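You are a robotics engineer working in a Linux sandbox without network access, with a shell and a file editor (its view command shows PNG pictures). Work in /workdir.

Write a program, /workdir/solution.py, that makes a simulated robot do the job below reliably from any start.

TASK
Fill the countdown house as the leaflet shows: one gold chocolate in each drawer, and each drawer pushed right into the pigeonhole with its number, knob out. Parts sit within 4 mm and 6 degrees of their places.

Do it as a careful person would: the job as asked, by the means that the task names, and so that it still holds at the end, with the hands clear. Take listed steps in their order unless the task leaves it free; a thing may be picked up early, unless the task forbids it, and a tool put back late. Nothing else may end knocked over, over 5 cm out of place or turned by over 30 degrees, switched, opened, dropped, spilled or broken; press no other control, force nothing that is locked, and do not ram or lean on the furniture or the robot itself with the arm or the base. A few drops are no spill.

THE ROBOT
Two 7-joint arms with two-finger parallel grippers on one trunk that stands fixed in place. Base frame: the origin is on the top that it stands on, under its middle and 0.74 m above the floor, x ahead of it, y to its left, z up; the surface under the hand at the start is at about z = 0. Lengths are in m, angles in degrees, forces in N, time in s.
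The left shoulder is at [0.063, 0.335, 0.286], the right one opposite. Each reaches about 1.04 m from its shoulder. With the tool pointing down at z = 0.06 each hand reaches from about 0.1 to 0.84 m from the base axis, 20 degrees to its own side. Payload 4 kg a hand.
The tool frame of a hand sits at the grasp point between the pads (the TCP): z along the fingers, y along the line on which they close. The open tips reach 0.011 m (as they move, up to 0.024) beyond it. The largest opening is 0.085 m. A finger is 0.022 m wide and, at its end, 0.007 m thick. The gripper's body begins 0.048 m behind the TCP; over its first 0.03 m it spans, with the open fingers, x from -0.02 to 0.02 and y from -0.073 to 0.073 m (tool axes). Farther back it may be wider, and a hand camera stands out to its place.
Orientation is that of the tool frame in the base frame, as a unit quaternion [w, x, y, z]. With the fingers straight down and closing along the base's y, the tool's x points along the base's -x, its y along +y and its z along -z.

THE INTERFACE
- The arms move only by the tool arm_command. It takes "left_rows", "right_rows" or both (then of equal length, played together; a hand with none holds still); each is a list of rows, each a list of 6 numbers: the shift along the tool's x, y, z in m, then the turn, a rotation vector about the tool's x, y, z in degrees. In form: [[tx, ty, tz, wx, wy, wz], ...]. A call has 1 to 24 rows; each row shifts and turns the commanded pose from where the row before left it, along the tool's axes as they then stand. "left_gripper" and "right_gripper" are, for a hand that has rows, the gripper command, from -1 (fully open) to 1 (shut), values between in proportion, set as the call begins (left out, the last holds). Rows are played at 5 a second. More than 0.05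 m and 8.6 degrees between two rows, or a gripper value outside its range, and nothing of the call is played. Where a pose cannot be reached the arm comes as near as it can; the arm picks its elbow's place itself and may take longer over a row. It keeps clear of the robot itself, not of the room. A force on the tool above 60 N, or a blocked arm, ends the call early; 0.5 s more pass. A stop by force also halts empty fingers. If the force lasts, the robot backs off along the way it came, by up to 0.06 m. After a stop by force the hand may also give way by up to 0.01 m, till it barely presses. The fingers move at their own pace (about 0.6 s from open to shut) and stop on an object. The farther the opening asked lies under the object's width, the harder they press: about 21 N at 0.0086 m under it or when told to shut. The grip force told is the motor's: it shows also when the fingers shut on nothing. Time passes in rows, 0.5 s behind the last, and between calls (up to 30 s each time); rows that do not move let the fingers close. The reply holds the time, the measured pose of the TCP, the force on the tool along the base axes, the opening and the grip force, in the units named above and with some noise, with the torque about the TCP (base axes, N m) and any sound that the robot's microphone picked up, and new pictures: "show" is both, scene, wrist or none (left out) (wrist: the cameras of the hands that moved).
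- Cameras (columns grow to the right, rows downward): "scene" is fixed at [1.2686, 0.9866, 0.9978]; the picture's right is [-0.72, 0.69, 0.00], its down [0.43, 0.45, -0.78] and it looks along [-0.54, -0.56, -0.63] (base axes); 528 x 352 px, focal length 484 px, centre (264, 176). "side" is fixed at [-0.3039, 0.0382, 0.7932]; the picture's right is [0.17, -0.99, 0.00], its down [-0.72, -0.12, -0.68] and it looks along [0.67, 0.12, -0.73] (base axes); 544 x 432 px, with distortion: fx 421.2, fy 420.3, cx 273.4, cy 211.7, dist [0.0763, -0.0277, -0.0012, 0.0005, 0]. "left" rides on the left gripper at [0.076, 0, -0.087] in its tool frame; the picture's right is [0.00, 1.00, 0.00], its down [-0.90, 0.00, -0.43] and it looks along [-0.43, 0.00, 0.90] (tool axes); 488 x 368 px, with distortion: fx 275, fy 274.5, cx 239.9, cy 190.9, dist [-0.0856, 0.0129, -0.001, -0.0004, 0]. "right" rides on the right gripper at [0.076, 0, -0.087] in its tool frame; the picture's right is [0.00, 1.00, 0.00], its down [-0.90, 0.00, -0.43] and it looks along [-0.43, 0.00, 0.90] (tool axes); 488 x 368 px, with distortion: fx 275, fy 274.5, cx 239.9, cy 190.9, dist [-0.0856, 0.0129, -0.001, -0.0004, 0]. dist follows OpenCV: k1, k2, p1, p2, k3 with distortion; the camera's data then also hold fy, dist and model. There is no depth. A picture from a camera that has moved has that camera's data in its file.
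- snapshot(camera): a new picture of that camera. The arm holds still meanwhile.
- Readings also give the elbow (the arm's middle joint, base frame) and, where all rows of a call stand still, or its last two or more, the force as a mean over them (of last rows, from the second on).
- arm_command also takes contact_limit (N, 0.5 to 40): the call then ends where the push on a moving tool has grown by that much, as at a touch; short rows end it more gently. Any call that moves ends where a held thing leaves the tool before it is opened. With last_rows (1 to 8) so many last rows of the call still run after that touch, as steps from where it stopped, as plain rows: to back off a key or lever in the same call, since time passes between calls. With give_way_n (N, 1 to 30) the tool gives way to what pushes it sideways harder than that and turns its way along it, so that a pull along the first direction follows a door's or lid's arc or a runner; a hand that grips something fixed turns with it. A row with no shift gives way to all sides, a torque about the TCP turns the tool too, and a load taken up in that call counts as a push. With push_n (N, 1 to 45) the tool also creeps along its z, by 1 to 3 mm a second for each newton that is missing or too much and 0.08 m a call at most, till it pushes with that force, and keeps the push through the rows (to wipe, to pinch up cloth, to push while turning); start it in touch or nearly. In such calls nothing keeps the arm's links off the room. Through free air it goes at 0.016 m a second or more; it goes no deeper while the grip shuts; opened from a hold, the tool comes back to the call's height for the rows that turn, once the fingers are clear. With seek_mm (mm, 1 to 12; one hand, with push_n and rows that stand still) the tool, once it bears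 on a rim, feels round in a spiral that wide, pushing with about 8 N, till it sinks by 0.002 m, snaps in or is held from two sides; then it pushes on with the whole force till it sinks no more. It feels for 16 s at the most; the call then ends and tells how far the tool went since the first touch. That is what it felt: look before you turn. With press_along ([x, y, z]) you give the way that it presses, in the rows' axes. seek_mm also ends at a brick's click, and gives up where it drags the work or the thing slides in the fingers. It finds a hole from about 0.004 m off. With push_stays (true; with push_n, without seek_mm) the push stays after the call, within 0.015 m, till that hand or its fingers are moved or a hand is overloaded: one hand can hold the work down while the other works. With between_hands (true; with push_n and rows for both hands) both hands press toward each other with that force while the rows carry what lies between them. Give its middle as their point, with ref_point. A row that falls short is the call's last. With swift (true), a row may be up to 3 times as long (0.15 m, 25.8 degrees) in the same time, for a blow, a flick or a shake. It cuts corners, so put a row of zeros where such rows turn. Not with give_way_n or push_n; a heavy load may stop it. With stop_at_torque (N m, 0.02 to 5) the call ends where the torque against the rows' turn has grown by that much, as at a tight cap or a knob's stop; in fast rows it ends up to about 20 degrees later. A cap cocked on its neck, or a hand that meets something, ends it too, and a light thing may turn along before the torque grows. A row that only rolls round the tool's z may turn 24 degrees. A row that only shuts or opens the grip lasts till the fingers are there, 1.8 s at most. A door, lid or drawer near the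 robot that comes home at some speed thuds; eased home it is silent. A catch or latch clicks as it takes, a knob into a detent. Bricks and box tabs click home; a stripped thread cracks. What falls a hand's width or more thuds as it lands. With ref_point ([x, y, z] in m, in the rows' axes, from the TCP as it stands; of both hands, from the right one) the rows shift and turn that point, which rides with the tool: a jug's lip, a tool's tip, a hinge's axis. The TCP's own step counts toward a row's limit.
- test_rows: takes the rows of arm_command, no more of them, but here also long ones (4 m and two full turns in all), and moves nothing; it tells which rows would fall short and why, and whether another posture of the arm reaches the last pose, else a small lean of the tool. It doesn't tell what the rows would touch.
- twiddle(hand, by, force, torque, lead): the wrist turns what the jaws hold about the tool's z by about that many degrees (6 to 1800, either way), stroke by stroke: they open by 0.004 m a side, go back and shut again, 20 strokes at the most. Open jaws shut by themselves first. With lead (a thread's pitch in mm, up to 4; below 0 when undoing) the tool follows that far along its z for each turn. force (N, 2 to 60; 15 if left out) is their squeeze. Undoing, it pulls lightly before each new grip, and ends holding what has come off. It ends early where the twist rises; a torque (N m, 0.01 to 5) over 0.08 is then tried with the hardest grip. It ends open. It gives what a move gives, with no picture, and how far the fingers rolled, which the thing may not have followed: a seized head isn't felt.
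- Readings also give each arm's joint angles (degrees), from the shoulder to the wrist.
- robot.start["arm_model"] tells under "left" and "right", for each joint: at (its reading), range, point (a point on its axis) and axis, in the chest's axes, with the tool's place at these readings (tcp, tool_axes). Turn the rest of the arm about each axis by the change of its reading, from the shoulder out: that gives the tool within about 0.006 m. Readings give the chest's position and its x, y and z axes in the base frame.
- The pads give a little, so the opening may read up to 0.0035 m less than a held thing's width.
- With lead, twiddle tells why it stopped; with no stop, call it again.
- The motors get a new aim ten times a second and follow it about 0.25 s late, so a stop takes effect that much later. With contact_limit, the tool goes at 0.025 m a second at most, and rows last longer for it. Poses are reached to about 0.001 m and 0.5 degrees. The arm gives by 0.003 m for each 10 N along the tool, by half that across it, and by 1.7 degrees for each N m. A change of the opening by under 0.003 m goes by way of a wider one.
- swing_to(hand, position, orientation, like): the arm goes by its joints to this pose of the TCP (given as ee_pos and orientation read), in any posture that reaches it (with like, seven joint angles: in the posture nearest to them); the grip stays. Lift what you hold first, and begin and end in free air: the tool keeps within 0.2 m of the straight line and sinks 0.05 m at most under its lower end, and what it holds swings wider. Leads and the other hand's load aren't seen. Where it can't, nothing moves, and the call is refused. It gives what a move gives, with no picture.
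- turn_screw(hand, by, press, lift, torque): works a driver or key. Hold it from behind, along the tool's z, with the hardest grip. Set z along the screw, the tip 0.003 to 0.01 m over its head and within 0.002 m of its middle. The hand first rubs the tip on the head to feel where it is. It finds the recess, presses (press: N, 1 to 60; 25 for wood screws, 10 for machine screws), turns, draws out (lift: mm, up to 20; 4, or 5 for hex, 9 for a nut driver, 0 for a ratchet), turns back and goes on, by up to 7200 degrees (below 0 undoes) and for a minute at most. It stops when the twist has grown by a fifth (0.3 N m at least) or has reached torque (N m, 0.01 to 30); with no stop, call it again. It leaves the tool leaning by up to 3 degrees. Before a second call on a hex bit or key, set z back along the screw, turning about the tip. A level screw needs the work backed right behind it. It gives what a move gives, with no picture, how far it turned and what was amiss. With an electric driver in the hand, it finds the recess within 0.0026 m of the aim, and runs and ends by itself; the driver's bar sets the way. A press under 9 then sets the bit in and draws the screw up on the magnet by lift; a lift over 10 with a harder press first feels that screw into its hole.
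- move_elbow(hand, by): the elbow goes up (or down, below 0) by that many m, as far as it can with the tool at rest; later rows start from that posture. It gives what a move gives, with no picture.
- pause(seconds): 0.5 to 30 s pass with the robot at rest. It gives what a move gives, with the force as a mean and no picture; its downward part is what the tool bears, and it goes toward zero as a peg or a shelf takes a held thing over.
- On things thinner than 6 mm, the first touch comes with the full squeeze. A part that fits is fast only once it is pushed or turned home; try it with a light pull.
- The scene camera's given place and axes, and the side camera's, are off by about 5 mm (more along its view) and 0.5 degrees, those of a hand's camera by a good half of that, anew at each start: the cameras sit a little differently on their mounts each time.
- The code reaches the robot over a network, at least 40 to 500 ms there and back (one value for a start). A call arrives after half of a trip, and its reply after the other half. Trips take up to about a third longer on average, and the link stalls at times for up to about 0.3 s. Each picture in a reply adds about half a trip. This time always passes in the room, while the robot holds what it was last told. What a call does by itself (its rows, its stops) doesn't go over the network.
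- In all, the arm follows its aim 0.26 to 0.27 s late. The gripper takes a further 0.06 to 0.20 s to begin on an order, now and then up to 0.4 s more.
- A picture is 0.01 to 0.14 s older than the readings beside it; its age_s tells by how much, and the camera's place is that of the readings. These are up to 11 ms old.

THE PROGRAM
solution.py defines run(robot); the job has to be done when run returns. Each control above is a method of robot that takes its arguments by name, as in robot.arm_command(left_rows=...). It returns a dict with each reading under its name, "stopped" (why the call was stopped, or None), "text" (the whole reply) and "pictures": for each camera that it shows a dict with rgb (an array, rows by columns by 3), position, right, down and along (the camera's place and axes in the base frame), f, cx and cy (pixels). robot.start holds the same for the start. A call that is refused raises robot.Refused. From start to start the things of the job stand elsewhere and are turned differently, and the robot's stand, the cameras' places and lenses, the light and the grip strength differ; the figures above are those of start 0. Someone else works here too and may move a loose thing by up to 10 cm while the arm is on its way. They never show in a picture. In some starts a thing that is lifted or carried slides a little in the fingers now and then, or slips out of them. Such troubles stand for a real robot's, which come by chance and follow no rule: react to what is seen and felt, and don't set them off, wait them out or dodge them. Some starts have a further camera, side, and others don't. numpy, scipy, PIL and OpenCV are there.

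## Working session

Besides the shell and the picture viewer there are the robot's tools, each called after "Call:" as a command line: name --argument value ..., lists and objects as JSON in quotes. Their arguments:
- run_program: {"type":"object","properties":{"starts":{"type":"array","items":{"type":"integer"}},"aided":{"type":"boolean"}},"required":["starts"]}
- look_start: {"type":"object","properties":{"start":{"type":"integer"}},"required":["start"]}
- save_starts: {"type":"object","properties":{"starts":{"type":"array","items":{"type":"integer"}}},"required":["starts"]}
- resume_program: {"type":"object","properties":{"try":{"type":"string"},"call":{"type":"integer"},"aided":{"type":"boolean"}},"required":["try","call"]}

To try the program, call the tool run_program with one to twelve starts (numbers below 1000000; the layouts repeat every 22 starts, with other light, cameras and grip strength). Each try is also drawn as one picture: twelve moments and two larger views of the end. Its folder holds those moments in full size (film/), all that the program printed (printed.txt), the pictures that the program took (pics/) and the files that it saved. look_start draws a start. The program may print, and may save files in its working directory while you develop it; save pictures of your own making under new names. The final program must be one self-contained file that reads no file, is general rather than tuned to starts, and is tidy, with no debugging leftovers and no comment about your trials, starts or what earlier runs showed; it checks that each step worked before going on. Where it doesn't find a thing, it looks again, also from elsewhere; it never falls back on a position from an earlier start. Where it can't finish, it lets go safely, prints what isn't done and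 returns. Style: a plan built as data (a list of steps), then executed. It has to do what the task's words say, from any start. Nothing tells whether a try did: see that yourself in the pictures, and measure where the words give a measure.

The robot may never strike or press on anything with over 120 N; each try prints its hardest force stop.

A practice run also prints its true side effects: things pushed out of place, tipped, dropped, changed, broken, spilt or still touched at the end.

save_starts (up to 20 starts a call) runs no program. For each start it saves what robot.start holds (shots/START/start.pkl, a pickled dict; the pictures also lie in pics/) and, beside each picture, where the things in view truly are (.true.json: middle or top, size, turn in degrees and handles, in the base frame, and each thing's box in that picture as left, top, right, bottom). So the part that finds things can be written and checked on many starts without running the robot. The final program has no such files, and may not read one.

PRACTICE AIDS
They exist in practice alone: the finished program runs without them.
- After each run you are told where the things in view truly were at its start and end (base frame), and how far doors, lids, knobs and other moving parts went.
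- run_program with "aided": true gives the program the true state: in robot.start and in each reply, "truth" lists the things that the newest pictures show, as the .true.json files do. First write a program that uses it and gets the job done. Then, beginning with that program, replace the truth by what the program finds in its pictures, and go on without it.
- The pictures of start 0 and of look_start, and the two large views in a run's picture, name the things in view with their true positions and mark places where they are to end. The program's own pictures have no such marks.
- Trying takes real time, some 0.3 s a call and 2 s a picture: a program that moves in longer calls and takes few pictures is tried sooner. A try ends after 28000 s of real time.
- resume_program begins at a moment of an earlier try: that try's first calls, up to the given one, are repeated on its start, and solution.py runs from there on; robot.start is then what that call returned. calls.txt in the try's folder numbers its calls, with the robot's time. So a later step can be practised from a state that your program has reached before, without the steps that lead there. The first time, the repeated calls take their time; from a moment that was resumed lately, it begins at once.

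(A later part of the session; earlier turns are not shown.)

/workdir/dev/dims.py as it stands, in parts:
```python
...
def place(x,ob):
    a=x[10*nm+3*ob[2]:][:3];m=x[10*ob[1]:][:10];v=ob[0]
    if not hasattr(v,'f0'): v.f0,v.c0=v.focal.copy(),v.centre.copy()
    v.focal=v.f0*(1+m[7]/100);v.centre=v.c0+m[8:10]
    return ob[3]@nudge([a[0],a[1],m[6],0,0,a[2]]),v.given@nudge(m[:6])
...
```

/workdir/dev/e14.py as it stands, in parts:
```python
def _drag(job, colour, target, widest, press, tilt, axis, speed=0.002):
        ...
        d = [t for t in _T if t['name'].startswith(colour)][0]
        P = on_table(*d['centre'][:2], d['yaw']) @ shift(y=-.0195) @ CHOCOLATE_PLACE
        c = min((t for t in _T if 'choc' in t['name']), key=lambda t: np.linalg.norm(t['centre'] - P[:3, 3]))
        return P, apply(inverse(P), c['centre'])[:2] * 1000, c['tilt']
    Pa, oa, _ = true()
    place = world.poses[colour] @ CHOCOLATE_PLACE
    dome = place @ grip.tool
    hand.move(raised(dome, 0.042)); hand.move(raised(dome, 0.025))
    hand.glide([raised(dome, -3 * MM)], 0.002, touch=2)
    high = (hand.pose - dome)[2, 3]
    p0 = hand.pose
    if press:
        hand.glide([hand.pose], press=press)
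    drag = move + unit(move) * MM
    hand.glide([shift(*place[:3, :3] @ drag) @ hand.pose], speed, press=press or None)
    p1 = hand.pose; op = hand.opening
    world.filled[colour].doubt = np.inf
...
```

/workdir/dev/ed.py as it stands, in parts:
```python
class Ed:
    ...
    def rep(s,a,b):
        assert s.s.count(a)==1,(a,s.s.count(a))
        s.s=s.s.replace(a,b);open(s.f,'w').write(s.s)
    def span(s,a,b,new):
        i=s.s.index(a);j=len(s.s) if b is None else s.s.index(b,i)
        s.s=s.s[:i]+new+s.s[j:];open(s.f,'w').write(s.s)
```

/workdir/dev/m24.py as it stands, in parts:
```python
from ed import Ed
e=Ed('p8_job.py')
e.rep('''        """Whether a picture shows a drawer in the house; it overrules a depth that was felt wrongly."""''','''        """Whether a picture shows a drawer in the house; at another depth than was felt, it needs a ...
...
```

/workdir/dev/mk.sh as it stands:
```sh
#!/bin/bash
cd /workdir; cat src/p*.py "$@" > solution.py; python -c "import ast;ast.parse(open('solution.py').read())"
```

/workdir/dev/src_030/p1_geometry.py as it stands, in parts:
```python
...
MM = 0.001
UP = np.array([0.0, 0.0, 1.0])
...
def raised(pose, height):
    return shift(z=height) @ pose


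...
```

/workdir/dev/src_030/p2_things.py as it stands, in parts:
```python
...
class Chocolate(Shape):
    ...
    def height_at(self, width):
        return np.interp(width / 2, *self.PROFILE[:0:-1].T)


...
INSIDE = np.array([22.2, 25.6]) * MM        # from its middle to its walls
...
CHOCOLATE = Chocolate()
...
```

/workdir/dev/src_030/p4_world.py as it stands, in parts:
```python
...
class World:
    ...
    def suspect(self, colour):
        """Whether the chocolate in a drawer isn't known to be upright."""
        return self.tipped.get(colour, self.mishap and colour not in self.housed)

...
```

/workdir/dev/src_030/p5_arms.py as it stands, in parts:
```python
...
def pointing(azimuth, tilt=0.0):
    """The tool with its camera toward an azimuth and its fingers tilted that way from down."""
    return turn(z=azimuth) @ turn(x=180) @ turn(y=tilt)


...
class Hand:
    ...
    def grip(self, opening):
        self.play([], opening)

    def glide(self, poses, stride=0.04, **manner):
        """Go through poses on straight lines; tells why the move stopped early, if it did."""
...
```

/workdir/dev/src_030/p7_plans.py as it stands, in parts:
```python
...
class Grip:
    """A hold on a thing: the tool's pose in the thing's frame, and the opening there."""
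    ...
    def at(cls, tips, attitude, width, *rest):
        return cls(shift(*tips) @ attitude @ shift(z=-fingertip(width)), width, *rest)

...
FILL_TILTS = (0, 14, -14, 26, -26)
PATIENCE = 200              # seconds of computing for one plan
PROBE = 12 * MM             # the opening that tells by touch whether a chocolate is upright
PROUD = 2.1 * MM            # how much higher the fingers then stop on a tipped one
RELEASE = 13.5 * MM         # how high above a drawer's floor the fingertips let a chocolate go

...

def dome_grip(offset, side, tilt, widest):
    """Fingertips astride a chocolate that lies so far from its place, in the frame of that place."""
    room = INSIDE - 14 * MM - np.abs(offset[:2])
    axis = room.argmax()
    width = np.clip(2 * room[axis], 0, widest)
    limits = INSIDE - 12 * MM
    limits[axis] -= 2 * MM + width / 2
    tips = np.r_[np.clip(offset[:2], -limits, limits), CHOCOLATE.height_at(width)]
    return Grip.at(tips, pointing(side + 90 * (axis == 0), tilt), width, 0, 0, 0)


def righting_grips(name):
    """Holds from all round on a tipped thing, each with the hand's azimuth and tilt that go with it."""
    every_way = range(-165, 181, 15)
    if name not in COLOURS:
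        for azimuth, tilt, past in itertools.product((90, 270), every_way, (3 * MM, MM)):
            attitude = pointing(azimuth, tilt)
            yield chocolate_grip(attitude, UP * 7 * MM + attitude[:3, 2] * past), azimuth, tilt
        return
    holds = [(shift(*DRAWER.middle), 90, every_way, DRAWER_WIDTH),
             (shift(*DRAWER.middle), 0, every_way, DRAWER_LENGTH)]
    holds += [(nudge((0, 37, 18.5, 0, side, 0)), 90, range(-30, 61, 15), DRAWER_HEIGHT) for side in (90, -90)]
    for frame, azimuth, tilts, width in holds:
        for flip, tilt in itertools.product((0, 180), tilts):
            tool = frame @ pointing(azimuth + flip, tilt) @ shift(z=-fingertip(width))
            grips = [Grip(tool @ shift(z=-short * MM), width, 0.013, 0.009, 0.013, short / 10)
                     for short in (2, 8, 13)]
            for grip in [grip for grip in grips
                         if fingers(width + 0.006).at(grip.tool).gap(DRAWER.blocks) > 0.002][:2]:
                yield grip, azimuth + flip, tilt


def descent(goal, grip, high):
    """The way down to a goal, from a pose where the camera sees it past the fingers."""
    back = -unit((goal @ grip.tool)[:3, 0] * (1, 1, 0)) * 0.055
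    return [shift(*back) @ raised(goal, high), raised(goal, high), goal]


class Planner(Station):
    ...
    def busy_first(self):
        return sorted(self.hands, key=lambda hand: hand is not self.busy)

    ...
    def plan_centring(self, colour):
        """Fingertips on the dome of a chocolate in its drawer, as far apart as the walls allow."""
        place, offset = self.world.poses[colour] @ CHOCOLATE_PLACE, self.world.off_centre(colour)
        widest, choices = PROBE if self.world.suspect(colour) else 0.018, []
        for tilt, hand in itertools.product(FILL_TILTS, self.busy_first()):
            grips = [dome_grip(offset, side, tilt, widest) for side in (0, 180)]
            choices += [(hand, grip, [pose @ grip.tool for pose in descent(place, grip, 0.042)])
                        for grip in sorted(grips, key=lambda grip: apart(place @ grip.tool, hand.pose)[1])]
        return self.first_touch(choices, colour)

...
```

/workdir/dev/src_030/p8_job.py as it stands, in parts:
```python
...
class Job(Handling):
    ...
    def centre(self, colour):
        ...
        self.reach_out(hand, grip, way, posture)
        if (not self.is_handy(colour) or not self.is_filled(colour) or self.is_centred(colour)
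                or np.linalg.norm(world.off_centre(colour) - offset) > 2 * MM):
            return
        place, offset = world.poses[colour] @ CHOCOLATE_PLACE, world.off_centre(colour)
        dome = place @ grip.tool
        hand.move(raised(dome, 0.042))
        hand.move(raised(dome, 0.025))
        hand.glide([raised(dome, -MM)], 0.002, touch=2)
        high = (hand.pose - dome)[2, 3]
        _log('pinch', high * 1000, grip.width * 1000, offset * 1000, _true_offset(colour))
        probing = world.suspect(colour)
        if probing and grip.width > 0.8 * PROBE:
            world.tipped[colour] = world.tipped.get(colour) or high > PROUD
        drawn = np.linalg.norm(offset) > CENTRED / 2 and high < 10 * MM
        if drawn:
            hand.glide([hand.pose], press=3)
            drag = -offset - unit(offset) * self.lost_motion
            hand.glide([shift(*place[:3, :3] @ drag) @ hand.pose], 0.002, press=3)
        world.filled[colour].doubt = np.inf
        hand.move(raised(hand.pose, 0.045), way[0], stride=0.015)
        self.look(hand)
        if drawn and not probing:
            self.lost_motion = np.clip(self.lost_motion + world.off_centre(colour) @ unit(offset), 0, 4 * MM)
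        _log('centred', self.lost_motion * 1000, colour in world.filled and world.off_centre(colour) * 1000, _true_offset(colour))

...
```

```bash
cd /workdir && grep -h DRAG runs/033*/log.txt | grep -E "t14" | head -40 | cut -c1-200; cat dev/ed.py; grep -n "INSIDE\|def height_at" -A0 src/*.py; sed -n '/def height_at/,/^$/p' src/p2_things.py; sed -n '/def fingertip/,/^$/p' src/*.py
```

```text
DRAG w13/13.0 P1.0 t14 axis y high 0.0 from [ 2.1 -1. ] want [-8.5  1.1] hand [-9.4  1.3  0.6] got [-8.   1.1] drawer [0. 0.] tilt 0
DRAG w13/13.0 P1.0 t14 axis y high 1.8 from [-5.8  0.1] want [ 6.5 -1. ] hand [ 7.4 -1.6  0.7] got [ 5.  -2.1] drawer [0. 0.] tilt 0
DRAG w13/13.0 P2.0 t14 axis x high 0.0 from [-0.9 -2. ] want [ 2.  10.9] hand [ 1.6 11.6  0. ] got [ 1.2 11. ] drawer [0. 0.] tilt 0
DRAG w13/13.0 P1.0 t14 axis x high 0.0 from [ 0.2 -0. ] want [0.2 9.5] hand [ 0.3 10.5  0.4] got [0.2 9. ] drawer [0. 0.] tilt 0
DRAG w13/13.0 P1.0 t14 axis x high 0.3 from [ 1.1 -1. ] want [-2.1  9.9] hand [-2.3 11.4  0.6] got [-0.8  9. ] drawer [0. 0.] tilt 0
DRAG w13/7.2 P2.0 t14 axis y high 0.5 from [0.3 8. ] want [ 6.9 -9.2] hand [ 7.9 -9.4  0.4] got [ 6.9 -8.1] drawer [0. 0.] tilt 0
DRAG w13/13.0 P2.0 t14 axis y high 1.2 from [ 7.2 -0.1] want [-7. -0.] hand [-8.5  0.4 -0.3] got [-6.   0.1] drawer [0. 0.] tilt 0
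DRAG w13/13.0 P2.0 t14 axis x high 0.8 from [ 0.4 -1. ] want [-1.1  9.9] hand [-0.3 10.8 -0.6] got [-1.5 10.1] drawer [0. 0.] tilt 0
DRAG w13/13.0 P1.0 t14 axis x high 1.1 from [-1.  -0.5] want [-0.1 10. ] hand [-0.4 10.3  0.1] got [-0.8  7.6] drawer [-1.2  0.4] tilt 0
DRAG w13/9.2 P2.0 t14 axis y high 0.5 from [-1.7  7.1] want [ 8.4 -8.6] hand [10.1 -8.7  0.5] got [ 8.7 -7.8] drawer [0. 0.] tilt 0
DRAG w13/13.0 P2.0 t14 axis y high 1.0 from [ 7.  -0.8] want [-7.   0.5] hand [-8.7  0.8  0.1] got [-7.2  0.7] drawer [0. 0.] tilt 0
DRAG w13/13.0 P1.0 t14 axis y high 1.1 from [ 1.1 -0.5] want [-7.4  2.2] hand [-7.8  3.2  0.6] got [-6.8  2.1] drawer [0. 0.] tilt 0
DRAG w13/13.0 P1.0 t14 axis y high 0.8 from [-5.6  1.6] want [ 6. -2.] hand [ 7.2 -2.4  0.5] got [ 5. -3.] drawer [0. 0.] tilt 0
DRAG w13/13.0 P2.0 t14 axis y high 1.0 from [-0.6 -1.4] want [-5.3 -1.5] hand [-6.3 -1.8  0.1] got [-6.2 -1.1] drawer [0. 0.] tilt 0
DRAG w13/13.0 P2.0 t14 axis y high 1.4 from [-6.9 -2.5] want [8. 3.] hand [ 9.   3.3 -1. ] got [6.7 2.4] drawer [0. 0.] tilt 0
DRAG w13/13.0 P1.0 t14 axis y high 1.7 from [1.3 1.7] want [-7.9 -2.8] hand [-8.7 -3.4  0.9] got [-6.2 -3.2] drawer [0. 0.] tilt 0
DRAG w13/13.0 P1.0 t14 axis y high 1.0 from [-5.  -1.4] want [5. 2.] hand [ 6.3  1.7 -0.1] got [4.5 0. ] drawer [0. 0.] tilt 0
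DRAG w13/13.0 P1.0 t14 axis y high 0.7 from [-0.5 -1.4] want [6.5 0.4] hand [7.6 0.7 0.1] got [5.4 0.5] drawer [0. 0.] tilt 0
DRAG w13/13.0 P1.0 t14 axis y high 1.8 from [ 4.9 -0.9] want [-5.  1.] hand [-6.7  1.5 -0.1] got [-3.1 -0.5] drawer [0. 0.] tilt 0
DRAG w13/13.0 P2.0 t14 axis y high 1.6 from [ 1.7 -1.4] want [-2.  2.] hand [-2.4  2.3 -0.6] got [-1.3  0.4] drawer [0. 0.] tilt 0
class Ed:
    def __init__(s,f): s.f='/workdir/src/'+f;s.s=open(s.f).read()
    def rep(s,a,b):
        assert s.s.count(a)==1,(a,s.s.count(a))
        s.s=s.s.replace(a,b);open(s.f,'w').write(s.s)
    def span(s,a,b,new):
        i=s.s.index(a);j=len(s.s) if b is None else s.s.index(b,i)
        s.s=s.s[:i]+new+s.s[j:];open(s.f,'w').write(s.s)
src/p2_things.py:97:    def height_at(self, width):
--
src/p2_things.py:103:INSIDE = np.array([22.2, 25.6]) * MM        # from its middle to its walls
--
src/p7_plans.py:105:    room = INSIDE - 14 * MM - np.abs(offset[:2])
--
src/p7_plans.py:108:    limits = INSIDE - 12 * MM
    def height_at(self, width):
        return np.interp(width / 2, *self.PROFILE[:0:-1].T)

def fingertip(opening):
    """How far the fingertips reach beyond the tool point."""
    return np.sqrt(0.057 ** 2 - (opening / 2 - 0.005) ** 2) - 0.0326
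```

```bash
cd /workdir && python dev/t57.py 030 031 2>&1 | tail -120 | cut -c1-190
```

```text
030_start309 blu w 12.0 off [2.4 0.6] hand [-2.1  0.1] choc [-0.6 -0.8] drawer [0. 0.] end [ 1.8 -0.2] -1.1, 0.7, 4.7
030_start312 ora w 12.0 off [-2.6  0.1] hand [ 3.3 -0.3] choc [ 0.7 -0.7] drawer [0. 0.] end [-1.9 -0.6] 0.1, -0.4, 3.9
030_start312 yel w 12.0 off [ 1.8 -0.7] hand [-2.2 -0.5] choc [ 0.5 -0.8] drawer [0. 0.] end [ 2.3 -1.5] -1.3, -0.9, 3.0
030_start312 tea w 12.0 off [ 1.  -0.6] hand [-1.8  0.5] choc [0. 0.] drawer [0. 0.] end [ 1.  -0.6] -1.2, -0.3, 3.0
030_start312 pin w 12.0 off [1.1 0.2] hand [-2. -0.] choc [0. 0.] drawer [0. 0.] end [1.1 0.2] -0.6, -0.6, 2.4
030_start314 gre w 17.1 off [1.7 3.1] hand [-2.2 -4.3] choc [-2.  -3.6] drawer [-0.7  0.7] end [ 0.4 -1.2] -0.8, -0.5, 3.4
030_start317 blu w 18.0 off [ 3.4 -0.4] hand [-3.9  0.5] choc [-1.9  2.5] drawer [0. 0.] end [1.4 2.1] 0.5, 0.3, 2.4
030_start320 tea w 18.0 off [2.2 2. ] hand [-3.2 -0.8] choc [-3.8  1.7] drawer [-1.6  1.2] end [0.  2.4] -0.6, 1.7, 3.3
030_start321 ora w 18.0 off [3.9 0.1] hand [-4.2 -0.2] choc [-3.5  0.7] drawer [0. 0.] end [0.3 0.8] 0.5, 0.3, 2.3
030_start321 gre w 12.0 off [0.4 4. ] hand [-1.1 -3.9] choc [-0.8 -3.5] drawer [0. 0.] end [-0.4  0.5] -0.7, 1.0, 3.7
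030_start321 blu w 12.0 off [-10.1  -2.2] hand [9.9 1.8] choc [4.3 2.7] drawer [0. 0.] end [-5.8  0.6] -0.5, -1.1, 5.1
030_start321 blu w 18.0 off [-5.8  0.6] hand [ 5.7 -1.2] choc [ 3.9 -1.7] drawer [0. 0.] end [-1.9 -1.2] -0.5, -0.5, 3.7
030_start321 blu w 12.0 off [-1.5  1.1] hand [ 2.3 -1.2] choc [1.9 0.7] drawer [0. 0.] end [0.3 1.8] 0.0, -0.4, 2.4
031_start311 red w 12.0 off [-2.   0.2] hand [2.9 0.3] choc [1.4 1.4] drawer [0. 0.] end [-0.5  1.6] 0.6, -0.4, 3.3
031_start311 yel w 12.0 off [0.7 1.7] hand [ 0.1 -1.6] choc [0. 0.] drawer [0. 0.] end [0.7 1.7] 0.0, -0.4, 2.5
031_start311 yel w 12.0 off [2.4 9.2] hand [-1.8 -7.7] choc [-1.5  1.7] drawer [0. 0.] end [ 0.9 10.9] -0.3, -0.2, 2.0
031_start311 yel w 15.4 off [ 0.9 10.9] hand [-0.5 -8.4] choc [-0.3  1. ] drawer [1.  0.3] end [-0.3 11.6] -0.4, 0.6, 3.1
031_start311 yel w 16.3 off [-0.3 11.6] hand [ -0.3 -11.8] choc [-0.3  1. ] drawer [-1.1 -0.3] end [ 0.7 12.8] 0.6, 1.1, 2.6
031_start311 yel w 15.4 off [-0.2 13. ] hand [  0.2 -16.8] choc [  1.3 -12.7] drawer [0.8 0.8] end [ 0.4 -0.4] 0.8, -1.1, 2.4
031_start311 tea w 12.0 off [-1.7 -0.6] hand [4.7 0.2] choc [ 0.9 -0.4] drawer [0. 0.] end [-0.8 -1. ] -0.4, -1.8, 3.1
031_start311 pin w 12.0 off [ 1.5 -0.1] hand [-5.5  0.3] choc [-1.9  2.1] drawer [0. 0.] end [-0.4  2. ] -1.0, -0.1, 2.8
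031_start316 blu w 18.0 off [ 2.9 -1.9] hand [-3.2  1.9] choc [0. 0.] drawer [-0.1 -2. ] end [3. 0.] -0.2, 1.0, 2.8
031_start316 blu w 18.0 off [ 3. -0.] hand [-5.9  2.3] choc [-1.  3.] drawer [0. 1.] end [2. 2.] -0.4, 0.0, 4.2
031_start316 blu w 18.0 off [2. 2.] hand [-4.8 -3.4] choc [-1. -4.] drawer [0. 0.] end [ 1. -2.] -0.1, -1.1, 2.8
031_start319 ora w 17.1 off [3.1 2.6] hand [-2.9 -2.5] choc [-1.  -3.9] drawer [0. 0.] end [ 2.1 -1.3] -0.3, 0.6, -1.0
031_start323 yel w 14.3 off [-0.8  8.9] hand [ 1.1 -8.5] choc [ 0.5 -0.9] drawer [-0.2 -0. ] end [0. 8.] -0.1, -0.1, 3.1
031_start323 yel w 16.3 off [0. 8.] hand [ -0.4 -11.3] choc [-2.1 -6.8] drawer [-1.6 -7.6] end [-0.4  8.9] 0.1, -1.5, 3.6
031_start323 yel w 16.4 off [-0.4  8.9] hand [ -0.3 -12.7] choc [-1.1 -8.5] drawer [-1.6 -7.6] end [0. 8.] -1.3, -0.3, 4.3
031_start323 yel w 16.3 off [0. 8.] hand [ -0.8 -11.2] choc [-1.1 -8.5] drawer [-1.1 -8.5] end [0. 8.] -0.8, -2.1, 3.7
031_start323 yel w 16.4 off [0. 8.] hand [  0.5 -12. ] choc [  0.3 -11.2] drawer [  1.2 -10.7] end [-0.9  7.5] -0.2, -1.9, 3.5
031_start323 yel w 16.4 off [-0.9  7.5] hand [  0.8 -10.2] choc [ 0.7 -9.8] drawer [-0.2 -8.1] end [0.1 5.8] -0.4, -0.5, 3.3
031_start323 yel w 16.4 off [0.1 5.8] hand [-0.1 -9.7] choc [ 1.1 -8.5] drawer [ 0.5 -7.6] end [0.8 4.9] 0.9, -1.4, 1.4
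031_start323 yel w 16.3 off [0.8 4.9] hand [-0.6 -7.9] choc [-0.8 -7.2] drawer [ 0.1 -6.7] end [-0.1  4.4] -0.4, -2.0, 3.2
031_start323 yel w 16.4 off [-0.1  4.4] hand [ 0.2 -8.2] choc [ 0.1 -6.7] drawer [-0.2 -5.8] end [0.1 3.5] 0.0, -0.7, 4.5
031_start323 yel w 16.4 off [0.1 3.5] hand [-0.3 -7.4] choc [-0.7 -7.2] drawer [ 0.  -6.7] end [-0.5  3.1] 0.0, -1.7, 3.8
031_start323 yel w 17.1 off [-0.5  3.1] hand [ 0.4 -6.3] choc [ 0.9 -6.3] drawer [ 0.  -2.2] end [ 0.4 -0.9] -0.4, -1.6, 2.9
031_start324 yel w 18.0 off [-4.5  0.6] hand [5.8 0. ] choc [4.4 2.4] drawer [0.4 0.9] end [-0.5  2.2] 0.4, 0.1, 2.8
031_start324 blu w 18.0 off [-2.9  1.4] hand [ 2.9 -0.7] choc [3.2 1.7] drawer [0.2 2. ] end [0.1 1. ] 1.3, 0.1, 3.4
031_start325 yel w 12.0 off [1.6 1.5] hand [-2.4 -1.8] choc [-0.9 -2.1] drawer [0. 0.] end [ 0.7 -0.5] -0.7, -0.6, 3.3
031_start325 gre w 12.0 off [1.3 0.1] hand [-1.4  0.1] choc [-1.4  0.1] drawer [0. 0.] end [-0.1  0.2] -1.0, 0.5, 2.6
031_start325 blu w 12.0 off [2.1 0.8] hand [-2.4  0.3] choc [-0.8 -0.7] drawer [0. 0.] end [1.3 0.1] -0.7, -0.2, 2.9
031_start325 pur w 12.0 off [-1.3  1.6] hand [ 1.6 -1.5] choc [1.4 0.1] drawer [0. 0.] end [0.2 1.6] 0.4, -0.1, 3.4
031_start326 pur w 18.0 off [ 2.5 -0.4] hand [-4.   0.1] choc [-3.5 -0.8] drawer [0. 0.] end [-1.  -1.3] 0.0, 0.7, 2.0
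031_start328 red w 14.5 off [-2.3 -3.4] hand [3.5 4.8] choc [2.7 5.2] drawer [0. 0.] end [0.3 1.8] 0.0, -0.3, 3.6
031_start328 gre w 18.0 off [ 2.8 -0.2] hand [-3.2  0.4] choc [-2.2 -0.2] drawer [0. 0.] end [ 0.5 -0.4] -0.7, 1.1, 2.8
031_start328 tea w 18.0 off [3.2 0.5] hand [-4.7  0. ] choc [-2.2  0.3] drawer [0. 0.] end [1.  0.8] 0.2, 0.1, 2.6
```

```bash
cd /workdir/dev && cat > m25.py <<'EOF'
from ed import Ed
e = Ed('p7_plans.py')
e.rep('''PROBE = 12 * MM             # the opening that tells by touch whether a chocolate is upright
PROUD = 2.1 * MM            # how much higher the fingers then stop on a tipped one
''', '''ASTRIDE = 12 * MM           # the opening for a touch on a chocolate's dome
PROUD = 2.1 * MM            # how much higher upright fingers then stop on a tipped one
HOOK = 14                   # the lean at which those fingers draw it along without riding over it
''')
e.span('def dome_grip(', 'def righting_grips', '''def dome_grip(offset, side, lean):
    """Fingertips astride a chocolate that lies so far from its place, and leaning toward that place."""
    room = INSIDE - 14 * MM - np.abs(offset[:2])
    axis = room.argmax()
    width, azimuth = np.clip(2 * room[axis], 0, ASTRIDE), side + 90 * (axis == 0)
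    limits = INSIDE - 12 * MM
    limits[axis] -= 2 * MM + width / 2
    tips = np.r_[np.clip(offset[:2], -limits, limits), CHOCOLATE.height_at(width)]
    across = pointing(azimuth)[:3, 0]
    sense = np.copysign(1, -across @ offset)
    return Grip.at(tips + (lean > 0) * (2 * sense * across + UP) * MM, pointing(azimuth, sense * lean),
                   width, 0, 0, 0)


''')
e.span('''        widest, choices = PROBE''', '''            choices += [(hand, grip, [pose @ grip.tool for pose in descent(place, grip, 0.042)])''',
'''        best, choices = 0 if self.world.suspect(colour) else HOOK, []
        for lean, hand in itertools.product(sorted(FILL_TILTS, key=lambda lean: abs(lean - best)),
                                            self.busy_first()):
            grips = [dome_grip(offset, side, lean) for side in (0, 180)]
''')
e = Ed('p8_job.py')
e.rep('hand.glide([raised(dome, -MM)], 0.002, touch=2)', 'hand.glide([raised(dome, -3 * MM)], 0.002, touch=2)')
e.rep('grip.width > 0.8 * PROBE', 'grip.width > 0.8 * ASTRIDE')
e.rep('hand.glide([hand.pose], press=3)', 'hand.glide([hand.pose], press=2)')
e.rep('0.002, press=3)', '0.002, press=2)')
EOF
PYTHONPATH=. python m25.py && cd .. && grep -n "PROBE" src/*.py; sed -n '/def plan_centring/,/^$/p' src/p7_plans.py; cat dev/e12.py dev/e13.py | head -80; grep -h "^pinch " runs/03[01]*/log.txt | awk '$3==12.0' | cut -c1-60 | head -40
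```

```text
    def plan_centring(self, colour):
        """Fingertips on the dome of a chocolate in its drawer, as far apart as the walls allow."""
        place, offset = self.world.poses[colour] @ CHOCOLATE_PLACE, self.world.off_centre(colour)
        best, choices = 0 if self.world.suspect(colour) else HOOK, []
        for lean, hand in itertools.product(sorted(FILL_TILTS, key=lambda lean: abs(lean - best)),
                                            self.busy_first()):
            grips = [dome_grip(offset, side, lean) for side in (0, 180)]
            choices += [(hand, grip, [pose @ grip.tool for pose in descent(place, grip, 0.042)])
                        for grip in sorted(grips, key=lambda grip: apart(place @ grip.tool, hand.pose)[1])]
        return self.first_touch(choices, colour)


# ---- tipped chocolates: let some fall into the drawer from a tilted hand
_tips = [0]
_m2 = Hand.move
def _tipping(self, *poses, **k):
    import inspect
    f = inspect.stack()[1]
    if f.function == 'fill' and self.carry and _tips[0] < 2 and '-0.005' in f.code_context[0]:
        _tips[0] += 1; grip = self.carry.grip
        p = self.pose @ shift(z=0.022) @ turn(y=(58, 62, -30)[_tips[0] - 1]) @ shift(z=-0.022)
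        _m2(self, raised(p, (0.006, 0.015, 0.05)[_tips[0] - 1]))
        self.grip(0.045); _log('DROP', 'chocolate', self.pose[:3, 3] * 1000)
        self.grip(0.019)
        raise Setback('forced drop')
    return _m2(self, *poses, **k)
Hand.move = _tipping

# ---- short test: two drawers only; tipped chocolates are not put off
PLAN[:] = [s for s in PLAN if s is PLAN[0] or (s.subject in (('red',), ('orange',)) and 'pigeonhole' not in s.aim and 'push the' not in s.aim)]
_hc = Job.has_chocolate
def _has(self, colour):
    w = self.world
    return colour in w.filled or (bool(w.good_chocolates()) and len(w.good_chocolates()) == len(w.chocolates()))
def _fc(self, colour):
    w = self.world
    name = min((n for n in w.chocolates() if n not in w.good_chocolates()), key=lambda name: (self.troubles(name), name not in w.fallen))
    (self.examine_chocolate if name in w.fallen else self.stand_up)(name)
PLAN[:] = [replace(s, act=_fc, done=_has, tries=8) if 'upright chocolate' in s.aim else s for s in PLAN]
pinch 0.9421059382333021 12.0 [0.  0.5 0. ] [(array([ 0.5,  
pinch 0.4421059382333295 12.0 [ 1.5 -0.  -0. ] [(array([ 2.4
pinch 1.042105938233305 12.0 [-1.  0.  0.] []
pinch 0.7421059382333034 12.0 [-0.5 -0.   0. ] [(array([ 0.2
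pinch 0.4421059382333295 12.0 [ 0.  0. -0.] [(array([-0.3, -
pinch 0.842105938233334 12.0 [-2.5  0.5 -0. ] [(array([-2.6,
pinch 0.8421059382333063 12.0 [ 1.5 -0.   0. ] [(array([ 1.8
pinch 1.142105938233301 12.0 [ 3. -0.  0.] []
pinch 0.9421059382333021 12.0 [ 1.7 -0.3  0. ] [(array([ 1. 
pinch 1.142105938233301 12.0 [ 0.5 -1.   0. ] [(array([ 0.1,
pinch 0.8421059382333063 12.0 [0. 0. 0.] [(array([-0.2,  0.4
pinch 0.6421059382333005 12.0 [ 1.5 -0.   0. ] [(array([ 1.1
pinch 1.042105938233305 12.0 [0.5 3.  0. ] [(array([ 0.4,  4
pinch 1.8421059382333003 12.0 [-0.5  0.   0. ] [(array([-1.1
pinch 1.142105938233301 12.0 [-9.  -1.5  0. ] [(array([-10.1
pinch 2.066629633241765 12.0 [-1.5  1.   0. ] [(array([-1.5,
pinch 0.9421059382333161 12.0 [-0.3  0.3 -0. ] [(array([-1.1
pinch 0.44210593823330174 12.0 [-1.  1.  0.] []
pinch 0.8421059382333063 12.0 [-2.5 -0.   0. ] [(array([-2. 
pinch 1.6666296332417605 12.0 [ 2. -0.  0.] []
pinch 0.9421059382333021 12.0 [ 0. -0.  0.] [(array([ 0.8, -
pinch 1.4421059382333166 12.0 [ 0.5  2.  -0. ] [(array([ 0.7
pinch 1.710643368688286 12.0 [2.  8.5 0. ] [(array([ 2.4,  9
pinch 0.6421059382333005 12.0 [ 0.5 -0.   0. ] [(array([-0.2
pinch 0.5421059382333184 12.0 [-2.  0. -0.] [(array([-1.7, -
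pinch 1.6666296332417605 12.0 [-0.5  0.   0. ] [(array([-0.5
pinch 0.9421059382333021 12.0 [ 0. -0.  0.] [(array([ 0.2,  
pinch 1.042105938233305 12.0 [ 2. -0.  0.] [(array([ 1.5, -0
pinch 0.6421059382333005 12.0 [1.5 1.  0. ] [(array([ 1.6,  
pinch 0.44210593823330174 12.0 [ 1.5 -0.   0. ] [(array([ 1.
pinch 0.8421059382333063 12.0 [ 0. -0.  0.] [(array([ 0.1,  
pinch 0.8421059382333063 12.0 [1.5 0.  0. ] [(array([ 2.1,  
pinch 1.1421059382333287 12.0 [-1.5  2.  -0. ] [(array([-1.3
pinch 0.7421059382333034 12.0 [-0.7  0.3  0. ] []
```

```bash
cd /workdir/dev && cat > m26.py <<'EOF'
from ed import Ed
e = Ed('p7_plans.py')
e.span('''    sense = np.copysign''', '''def righting_grips''', '''    tilt = lean * np.copysign(1, -across @ offset)
    if tilt:
        tips += (2 * np.sign(tilt) * across + UP) * MM
    return Grip.at(tips, pointing(azimuth, tilt), width, 0, 0, 0)


''')
e.rep('''        best, choices = 0 if self.world.suspect(colour) else HOOK, []
        for lean, hand in itertools.product(sorted(FILL_TILTS, key=lambda lean: abs(lean - best)),
                                            self.busy_first()):
''', '''        best, choices = (0 if self.world.suspect(colour) else HOOK), []
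        for lean, hand in itertools.product(sorted(FILL_TILTS, key=lambda lean: lean != best),
                                            self.busy_first()):
''')
e.rep("# how much higher upright fingers then stop on a tipped one", "# how much higher the fingers then stop on a tipped one")
EOF
PYTHONPATH=. python m26.py && cd .. && sed -n '/^def dome_grip/,/^def righting/p' src/p7_plans.py && dev/mk.sh dev/debug.py
```

```text
def dome_grip(offset, side, lean):
    """Fingertips astride a chocolate that lies so far from its place, and leaning toward that place."""
    room = INSIDE - 14 * MM - np.abs(offset[:2])
    axis = room.argmax()
    width, azimuth = np.clip(2 * room[axis], 0, ASTRIDE), side + 90 * (axis == 0)
    limits = INSIDE - 12 * MM
    limits[axis] -= 2 * MM + width / 2
    tips = np.r_[np.clip(offset[:2], -limits, limits), CHOCOLATE.height_at(width)]
    across = pointing(azimuth)[:3, 0]
    tilt = lean * np.copysign(1, -across @ offset)
    if tilt:
        tips += (2 * np.sign(tilt) * across + UP) * MM
    return Grip.at(tips, pointing(azimuth, tilt), width, 0, 0, 0)


def righting_grips(name):
```

Call:
run_program --starts '[311,323,316,321,324,328,325,314]' --aided true

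```text
start 311: the program ran to its end; ended at 1316 s after 538 calls; force stops 0; side effects: none; picture: runs/034_start311/film.png
truly, at the start (base frame, m): countdown house middle [0.247, -0.14, 0.109], turned 149.0 degrees; red little drawer middle [0.541, -0.333, 0.021], turned 136.0 degrees; gold chocolate middle [0.347, 0.071, 0.015], turned 137.0 degrees; orange little drawer middle [0.62, -0.117, 0.021], turned 125.0 degrees; gold chocolate middle [0.307, 0.108, 0.015], turned 177.0 degrees; yellow little drawer middle [0.421, -0.064, 0.021], turned 150.0 degrees; gold chocolate middle [0.268, 0.145, 0.015], turned -143.0 degrees; green little drawer middle [0.724, -0.421, 0.021], turned 125.0 degrees; gold chocolate middle [0.229, 0.181, 0.015], turned -103.0 degrees; teal little drawer middle [0.511, 0.001, 0.021], turned 141.0 degrees; gold chocolate middle [0.309, 0.03, 0.015], turned -63.0 degrees; blue little drawer middle [0.539, -0.079, 0.021], turned 125.0 degrees; gold chocolate middle [0.269, 0.067, 0.015], turned -23.0 degrees; purple little drawer middle [0.669, -0.194, 0.021], turned 113.0 degrees; gold chocolate middle [0.23, 0.104, 0.015], turned 17.0 degrees; pink little drawer middle [0.645, -0.351, 0.021], turned 147.0 degrees
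truly, at the end (base frame, m): countdown house middle [0.247, -0.14, 0.109], turned 149.0 degrees; red little drawer middle [0.337, -0.158, 0.107], turned 149.0 degrees; gold chocolate middle [0.234, -0.106, 0.101], turned 138.0 degrees; orange little drawer middle [0.288, -0.129, 0.107], turned 149.0 degrees; gold chocolate middle [0.334, -0.166, 0.051], turned -177.0 degrees; yellow little drawer middle [0.239, -0.099, 0.107], turned 149.0 degrees; gold chocolate middle [0.184, -0.077, 0.051], turned -147.0 degrees; green little drawer middle [0.189, -0.068, 0.107], turned 149.0 degrees; gold chocolate middle [0.183, -0.075, 0.101], turned -104.0 degrees; teal little drawer middle [0.338, -0.159, 0.057], turned 149.0 degrees; gold chocolate middle [0.33, -0.165, 0.101], turned -51.0 degrees; blue little drawer middle [0.287, -0.128, 0.057], turned 149.0 degrees; gold chocolate middle [0.282, -0.137, 0.051], turned -59.0 degrees; purple little drawer middle [0.238, -0.098, 0.057], turned 149.0 degrees; gold chocolate middle [0.233, -0.106, 0.051], turned 15.0 degrees; pink little drawer middle [0.189, -0.068, 0.057], turned 149.0 degrees
Setback in the step to slide the orange drawer into its pigeonhole: the chocolate has slid in the orange drawer
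Setback in the step to have the blue drawer at hand: stopped in row 10 (right hand): the held thing left the tool

start 323: the program ran to its end; ended at 1367 s after 475 calls; force stops 0; side effects: none; picture: runs/034_start323/film.png
truly, at the start (base frame, m): countdown house middle [0.212, -0.129, 0.109], turned 152.0 degrees; red little drawer middle [0.591, -0.312, 0.021], turned 127.0 degrees; gold chocolate middle [0.321, 0.062, 0.015], turned 127.0 degrees; orange little drawer middle [0.63, -0.142, 0.021], turned 123.0 degrees; gold chocolate middle [0.289, 0.105, 0.015], turned 167.0 degrees; yellow little drawer middle [0.459, -0.164, 0.021], turned 111.0 degrees; gold chocolate middle [0.257, 0.148, 0.015], turned -153.0 degrees; green little drawer middle [0.717, -0.409, 0.021], turned 123.0 degrees; gold chocolate middle [0.224, 0.192, 0.015], turned -113.0 degrees; teal little drawer middle [0.489, -0.005, 0.021], turned 109.0 degrees; gold chocolate middle [0.276, 0.028, 0.015], turned -73.0 degrees; blue little drawer middle [0.496, -0.262, 0.021], turned 111.0 degrees; gold chocolate middle [0.244, 0.072, 0.015], turned -33.0 degrees; purple little drawer middle [0.679, -0.232, 0.021], turned 150.0 degrees; gold chocolate middle [0.212, 0.115, 0.015], turned 7.0 degrees; pink little drawer middle [0.65, -0.361, 0.021], turned 139.0 degrees
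truly, at the end (base frame, m): countdown house middle [0.212, -0.129, 0.109], turned 152.0 degrees; red little drawer middle [0.304, -0.143, 0.107], turned 152.0 degrees; gold chocolate middle [0.3, -0.151, 0.101], turned 127.0 degrees; orange little drawer middle [0.253, -0.115, 0.107], turned 152.0 degrees; gold chocolate middle [0.196, -0.096, 0.101], turned 162.0 degrees; yellow little drawer middle [0.201, -0.087, 0.107], turned 153.0 degrees; gold chocolate middle [0.247, -0.122, 0.051], turned -153.0 degrees; green little drawer middle [0.15, -0.06, 0.107], turned 152.0 degrees; gold chocolate middle [0.147, -0.069, 0.051], turned -111.0 degrees; teal little drawer middle [0.303, -0.142, 0.057], turned 152.0 degrees; gold chocolate middle [0.249, -0.123, 0.101], turned -71.0 degrees; blue little drawer middle [0.253, -0.115, 0.057], turned 152.0 degrees; gold chocolate middle [0.296, -0.149, 0.051], turned 9.0 degrees; purple little drawer middle [0.201, -0.088, 0.057], turned 152.0 degrees; gold chocolate middle [0.198, -0.096, 0.051], turned 4.0 degrees; pink little drawer middle [0.15, -0.061, 0.057], turned 152.0 degrees

start 316: the program ran to its end; ended at 1362 s after 463 calls; force stops 0; side effects: none; picture: runs/034_start316/film.png
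truly, at the start (base frame, m): countdown house middle [0.25, -0.147, 0.109], turned 144.0 degrees; red little drawer middle [0.596, -0.301, 0.021], turned 169.0 degrees; gold chocolate middle [0.301, 0.081, 0.015], turned 124.0 degrees; orange little drawer middle [0.636, -0.14, 0.021], turned 141.0 degrees; gold chocolate middle [0.271, 0.126, 0.015], turned 164.0 degrees; yellow little drawer middle [0.479, -0.04, 0.021], turned 124.0 degrees; gold chocolate middle [0.241, 0.171, 0.015], turned -156.0 degrees; green little drawer middle [0.728, -0.261, 0.021], turned 130.0 degrees; gold chocolate middle [0.211, 0.216, 0.015], turned -116.0 degrees; teal little drawer middle [0.412, -0.115, 0.021], turned 143.0 degrees; gold chocolate middle [0.254, 0.05, 0.015], turned -76.0 degrees; blue little drawer middle [0.484, -0.227, 0.021], turned 130.0 degrees; gold chocolate middle [0.225, 0.095, 0.015], turned -36.0 degrees; purple little drawer middle [0.672, -0.207, 0.021], turned 137.0 degrees; gold chocolate middle [0.195, 0.14, 0.015], turned 4.0 degrees; pink little drawer middle [0.685, -0.411, 0.021], turned 103.0 degrees
truly, at the end (base frame, m): countdown house middle [0.25, -0.147, 0.109], turned 144.0 degrees; red little drawer middle [0.339, -0.173, 0.107], turned 144.0 degrees; gold chocolate middle [0.332, -0.18, 0.101], turned 156.0 degrees; orange little drawer middle [0.292, -0.139, 0.107], turned 144.0 degrees; yellow little drawer middle [0.244, -0.104, 0.107], turned 144.0 degrees; gold chocolate middle [0.334, -0.177, 0.051], turned -155.0 degrees; green little drawer middle [0.198, -0.071, 0.107], turned 144.0 degrees; gold chocolate middle [0.239, -0.112, 0.051], turned -117.0 degrees; teal little drawer middle [0.339, -0.171, 0.057],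 turned 144.0 degrees; blue little drawer middle [0.291, -0.138, 0.057], turned 144.0 degrees; purple little drawer middle [0.244, -0.104, 0.057], turned 144.0 degrees; gold chocolate middle [0.286, -0.145, 0.051], turned -30.0 degrees; pink little drawer middle [0.197, -0.07, 0.057], turned 144.0 degrees; gold chocolate middle [0.192, -0.077, 0.051], turned 45.0 degrees; countdown leaflet middle [0.474, -0.487, 0.133], turned 127.0 degrees

start 321: the program ran to its end; ended at 1593 s after 649 calls; force stops 0; side effects: none; picture: runs/034_start321/film.png
truly, at the start (base frame, m): countdown house middle [0.244, 0.042, 0.109], turned 69.0 degrees; red little drawer middle [0.414, -0.332, 0.021], turned 88.0 degrees; gold chocolate middle [0.391, 0.278, 0.015], turned 95.0 degrees; orange little drawer middle [0.545, -0.241, 0.021], turned 95.0 degrees; gold chocolate middle [0.386, 0.332, 0.015], turned 135.0 degrees; yellow little drawer middle [0.424, -0.12, 0.021], turned 70.0 degrees; gold chocolate middle [0.381, 0.386, 0.015], turned 175.0 degrees; green little drawer middle [0.545, -0.412, 0.021], turned 75.0 degrees; gold chocolate middle [0.376, 0.439, 0.015], turned -145.0 degrees; teal little drawer middle [0.539, -0.022, 0.021], turned 67.0 degrees; gold chocolate middle [0.335, 0.273, 0.015], turned -105.0 degrees; blue little drawer middle [0.431, -0.244, 0.021], turned 63.0 degrees; gold chocolate middle [0.33, 0.327, 0.015], turned -65.0 degrees; purple little drawer middle [0.529, -0.321, 0.021], turned 92.0 degrees; gold chocolate middle [0.325, 0.38, 0.015], turned -25.0 degrees; pink little drawer middle [0.435, -0.436, 0.021], turned 96.0 degrees
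truly, at the end (base frame, m): countdown house middle [0.244, 0.042, 0.109], turned 69.0 degrees; red little drawer middle [0.241, -0.051, 0.107], turned 69.0 degrees; gold chocolate middle [0.231, -0.046, 0.101], turned 106.0 degrees; orange little drawer middle [0.263, 0.004, 0.107], turned 69.0 degrees; gold chocolate middle [0.277, 0.059, 0.101], turned 174.0 degrees; yellow little drawer middle [0.284, 0.058, 0.107], turned 70.0 degrees; gold chocolate middle [0.295, 0.113, 0.101], turned 176.0 degrees; green little drawer middle [0.305, 0.111, 0.107], turned 69.0 degrees; gold chocolate middle [0.235, -0.048, 0.051], turned -146.0 degrees; teal little drawer middle [0.242, -0.05, 0.057], turned 69.0 degrees; gold chocolate middle [0.255, 0.008, 0.101], turned -104.0 degrees; blue little drawer middle [0.262, 0.003, 0.057], turned 69.0 degrees; gold chocolate middle [0.252, 0.006, 0.051], turned -65.0 degrees; purple little drawer middle [0.284, 0.058, 0.057], turned 69.0 degrees; gold chocolate middle [0.276, 0.06, 0.051], turned 98.0 degrees; pink little drawer middle [0.304, 0.111, 0.057], turned 69.0 degrees
Setback in the step to slide the yellow drawer into its pigeonhole: yellow has slid in the fingers
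Setback in the step to slide the green drawer into its pigeonhole: the chocolate has slid in the green drawer
Setback in the step to slide the pink drawer into its pigeonhole: stopped in row 10 (right hand): the held thing left the tool

start 324: the program ran to its end; ended at 1431 s after 570 calls; force stops 0; side effects: none; picture: runs/034_start324/film.png
truly, at the start (base frame, m): countdown house middle [0.363, 0.083, 0.109], turned -173.0 degrees; red little drawer middle [0.731, 0.127, 0.021], turned 164.0 degrees; gold chocolate middle [0.132, 0.195, 0.015], turned 176.0 degrees; orange little drawer middle [0.624, 0.322, 0.021], turned 179.0 degrees; gold chocolate middle [0.078, 0.199, 0.015], turned -144.0 degrees; yellow little drawer middle [0.446, 0.306, 0.021], turned -156.0 degrees; gold chocolate middle [0.024, 0.204, 0.015], turned -104.0 degrees; green little drawer middle [0.825, 0.354, 0.021], turned 161.0 degrees; gold chocolate middle [-0.029, 0.208, 0.015], turned -64.0 degrees; teal little drawer middle [0.549, 0.238, 0.021], turned 170.0 degrees; gold chocolate middle [0.128, 0.14, 0.015], turned -24.0 degrees; blue little drawer middle [0.639, 0.15, 0.021], turned -170.0 degrees; gold chocolate middle [0.074, 0.144, 0.015], turned 16.0 degrees; purple little drawer middle [0.753, 0.237, 0.021], turned -179.0 degrees; gold chocolate middle [0.02, 0.148, 0.015], turned 56.0 degrees; pink little drawer middle [0.848, 0.199, 0.021], turned -155.0 degrees
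truly, at the end (base frame, m): countdown house middle [0.363, 0.083, 0.109], turned -173.0 degrees; red little drawer middle [0.446, 0.124, 0.107], turned -173.0 degrees; gold chocolate middle [0.447, 0.115, 0.101], turned 177.0 degrees; orange little drawer middle [0.389, 0.117, 0.107], turned -173.0 degrees; gold chocolate middle [0.332, 0.1, 0.101], turned -168.0 degrees; yellow little drawer middle [0.33, 0.11, 0.107], turned -173.0 degrees; gold chocolate middle [0.273, 0.095, 0.101], turned -101.0 degrees; green little drawer middle [0.273, 0.103, 0.107], turned -173.0 degrees; gold chocolate middle [0.388, 0.111, 0.051], turned -65.0 degrees; teal little drawer middle [0.445, 0.124, 0.057], turned -173.0 degrees; gold chocolate middle [0.388, 0.108, 0.101], turned -30.0 degrees; blue little drawer middle [0.388, 0.119, 0.057], turned -173.0 degrees; gold chocolate middle [0.277, 0.093, 0.051], turned 91.0 degrees; purple little drawer middle [0.331, 0.11, 0.057], turned -173.0 degrees; gold chocolate middle [0.332, 0.1, 0.051], turned 93.0 degrees; pink little drawer middle [0.274, 0.103, 0.057], turned -173.0 degrees
Setback in the step to put a chocolate into the orange drawer: the grip on chocolate 6 failed
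Setback in the step to slide the pink drawer into its pigeonhole: the pink drawer can't be taken to its pigeonhole

start 328: the program ran to its end; ended at 1316 s after 464 calls; force stops 0; side effects: none; picture: runs/034_start328/film.png
truly, at the start (base frame, m): countdown house middle [0.254, -0.126, 0.109], turned 148.0 degrees; red little drawer middle [0.526, -0.374, 0.021], turned 166.0 degrees; gold chocolate middle [0.357, 0.098, 0.015], turned 140.0 degrees; orange little drawer middle [0.607, -0.127, 0.021], turned 139.0 degrees; gold chocolate middle [0.316, 0.133, 0.015], turned -180.0 degrees; yellow little drawer middle [0.436, -0.286, 0.021], turned 149.0 degrees; gold chocolate middle [0.274, 0.168, 0.015], turned -140.0 degrees; green little drawer middle [0.773, -0.284, 0.021], turned 120.0 degrees; gold chocolate middle [0.233, 0.202, 0.015], turned -100.0 degrees; teal little drawer middle [0.515, -0.054, 0.021], turned 162.0 degrees; gold chocolate middle [0.321, 0.055, 0.015], turned -60.0 degrees; blue little drawer middle [0.551, -0.205, 0.021], turned 138.0 degrees; gold chocolate middle [0.28, 0.09, 0.015], turned -20.0 degrees; purple little drawer middle [0.606, -0.284, 0.021], turned 146.0 degrees; gold chocolate middle [0.238, 0.125, 0.015], turned 20.0 degrees; pink little drawer middle [0.682, -0.379, 0.021], turned 144.0 degrees
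truly, at the end (base frame, m): countdown house middle [0.253, -0.126, 0.109], turned 148.0 degrees; red little drawer middle [0.343, -0.146, 0.107], turned 148.0 degrees; gold chocolate middle [0.337, -0.154, 0.101], turned 138.0 degrees; orange little drawer middle [0.295, -0.116, 0.107], turned 148.0 degrees; yellow little drawer middle [0.246, -0.085, 0.107], turned 148.0 degrees; gold chocolate middle [0.34, -0.151, 0.051], turned -152.0 degrees; green little drawer middle [0.197, -0.054, 0.107], turned 148.0 degrees; gold chocolate middle [0.192, -0.061, 0.051], turned -98.0 degrees; teal little drawer middle [0.345, -0.144, 0.057], turned 148.0 degrees; gold chocolate middle [0.29, -0.122, 0.101], turned -60.0 degrees; blue little drawer middle [0.294, -0.115, 0.057], turned 148.0 degrees; purple little drawer middle [0.245, -0.084, 0.057], turned 148.0 degrees; gold chocolate middle [0.29, -0.122, 0.051], turned 53.0 degrees; pink little drawer middle [0.197, -0.054, 0.057], turned 148.0 degrees; gold chocolate middle [0.24, -0.092, 0.051], turned 61.0 degrees
Setback in the step to have the yellow drawer at hand: yellow is no longer where it was

start 325: the program ran to its end; ended at 1203 s after 480 calls; force stops 0; side effects: none; picture: runs/034_start325/film.png
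truly, at the start (base frame, m): countdown house middle [0.265, -0.183, 0.109], turned 139.0 degrees; red little drawer middle [0.596, -0.303, 0.021], turned 147.0 degrees; gold chocolate middle [0.289, 0.103, 0.015], turned 126.0 degrees; orange little drawer middle [0.632, -0.137, 0.021], turned 140.0 degrees; gold chocolate middle [0.257, 0.146, 0.015], turned 166.0 degrees; yellow little drawer middle [0.4, -0.124, 0.021], turned 142.0 degrees; gold chocolate middle [0.225, 0.19, 0.015], turned -154.0 degrees; green little drawer middle [0.736, -0.27, 0.021], turned 157.0 degrees; gold chocolate middle [0.193, 0.234, 0.015], turned -114.0 degrees; teal little drawer middle [0.483, -0.006, 0.021], turned 115.0 degrees; gold chocolate middle [0.244, 0.07, 0.015], turned -74.0 degrees; blue little drawer middle [0.533, -0.23, 0.021], turned 103.0 degrees; gold chocolate middle [0.212, 0.113, 0.015], turned -34.0 degrees; purple little drawer middle [0.679, -0.201, 0.021], turned 125.0 degrees; gold chocolate middle [0.18, 0.157, 0.015], turned 6.0 degrees; pink little drawer middle [0.651, -0.447, 0.021], turned 156.0 degrees
truly, at the end (base frame, m): countdown house middle [0.265, -0.183, 0.109], turned 139.0 degrees; red little drawer middle [0.351, -0.217, 0.107], turned 139.0 degrees; gold chocolate middle [0.345, -0.224, 0.101], turned 163.0 degrees; orange little drawer middle [0.308, -0.179, 0.107], turned 139.0 degrees; gold chocolate middle [0.258, -0.148, 0.101], turned 131.0 degrees; yellow little drawer middle [0.264, -0.141, 0.107], turned 139.0 degrees; gold chocolate middle [0.343, -0.223, 0.051], turned -122.0 degrees; green little drawer middle [0.22, -0.102, 0.107], turned 139.0 degrees; gold chocolate middle [0.258, -0.148, 0.051], turned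 -115.0 degrees; teal little drawer middle [0.351, -0.217, 0.057], turned 139.0 degrees; gold chocolate middle [0.302, -0.187, 0.101], turned -107.0 degrees; blue little drawer middle [0.307, -0.179, 0.057], turned 139.0 degrees; gold chocolate middle [0.213, -0.107, 0.101], turned -33.0 degrees; purple little drawer middle [0.263, -0.14, 0.057], turned 139.0 degrees; gold chocolate middle [0.301, -0.186, 0.051], turned 5.0 degrees; pink little drawer middle [0.22, -0.102, 0.057], turned 139.0 degrees

start 314: the program ran to its end; ended at 1209 s after 461 calls; force stops 0; side effects: none; picture: runs/034_start314/film.png
truly, at the start (base frame, m): countdown house middle [0.242, -0.154, 0.109], turned 140.0 degrees; red little drawer middle [0.453, -0.306, 0.021], turned 176.0 degrees; gold chocolate middle [0.294, 0.161, 0.015], turned 147.0 degrees; orange little drawer middle [0.591, -0.146, 0.021], turned 129.0 degrees; gold chocolate middle [0.249, 0.19, 0.015], turned -173.0 degrees; yellow little drawer middle [0.434, -0.17, 0.021], turned 143.0 degrees; gold chocolate middle [0.204, 0.22, 0.015], turned -133.0 degrees; green little drawer middle [0.745, -0.26, 0.021], turned 115.0 degrees; gold chocolate middle [0.159, 0.25, 0.015], turned -93.0 degrees; teal little drawer middle [0.517, -0.035, 0.021], turned 107.0 degrees; gold chocolate middle [0.263, 0.114, 0.015], turned -53.0 degrees; blue little drawer middle [0.554, -0.255, 0.021], turned 137.0 degrees; gold chocolate middle [0.218, 0.143, 0.015], turned -13.0 degrees; purple little drawer middle [0.686, -0.201, 0.021], turned 130.0 degrees; gold chocolate middle [0.173, 0.173, 0.015], turned 27.0 degrees; pink little drawer middle [0.597, -0.47, 0.021], turned 126.0 degrees
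truly, at the end (base frame, m): countdown house middle [0.242, -0.154, 0.109], turned 140.0 degrees; red little drawer middle [0.328, -0.187, 0.107], turned 140.0 degrees; gold chocolate middle [0.277, -0.154, 0.101], turned 148.0 degrees; orange little drawer middle [0.283, -0.149, 0.107], turned 140.0 degrees; gold chocolate middle [0.188, -0.079, 0.101], turned -175.0 degrees; yellow little drawer middle [0.24, -0.111, 0.107], turned 140.0 degrees; gold chocolate middle [0.278, -0.154, 0.051], turned -136.0 degrees; green little drawer middle [0.195, -0.073, 0.107], turned 140.0 degrees; gold chocolate middle [0.19, -0.082, 0.051], turned -94.0 degrees; teal little drawer middle [0.329, -0.187, 0.057], turned 139.0 degrees; gold chocolate middle [0.323, -0.191, 0.101], turned -17.0 degrees; blue little drawer middle [0.284, -0.149, 0.057], turned 140.0 degrees; gold chocolate middle [0.235, -0.119, 0.101], turned -49.0 degrees; purple little drawer middle [0.24, -0.112, 0.057], turned 140.0 degrees; gold chocolate middle [0.321, -0.192, 0.051], turned 24.0 degrees; pink little drawer middle [0.196, -0.074, 0.057], turned 140.0 degrees
Setback in the step to have the pink drawer at hand: pink is no longer where it was
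```

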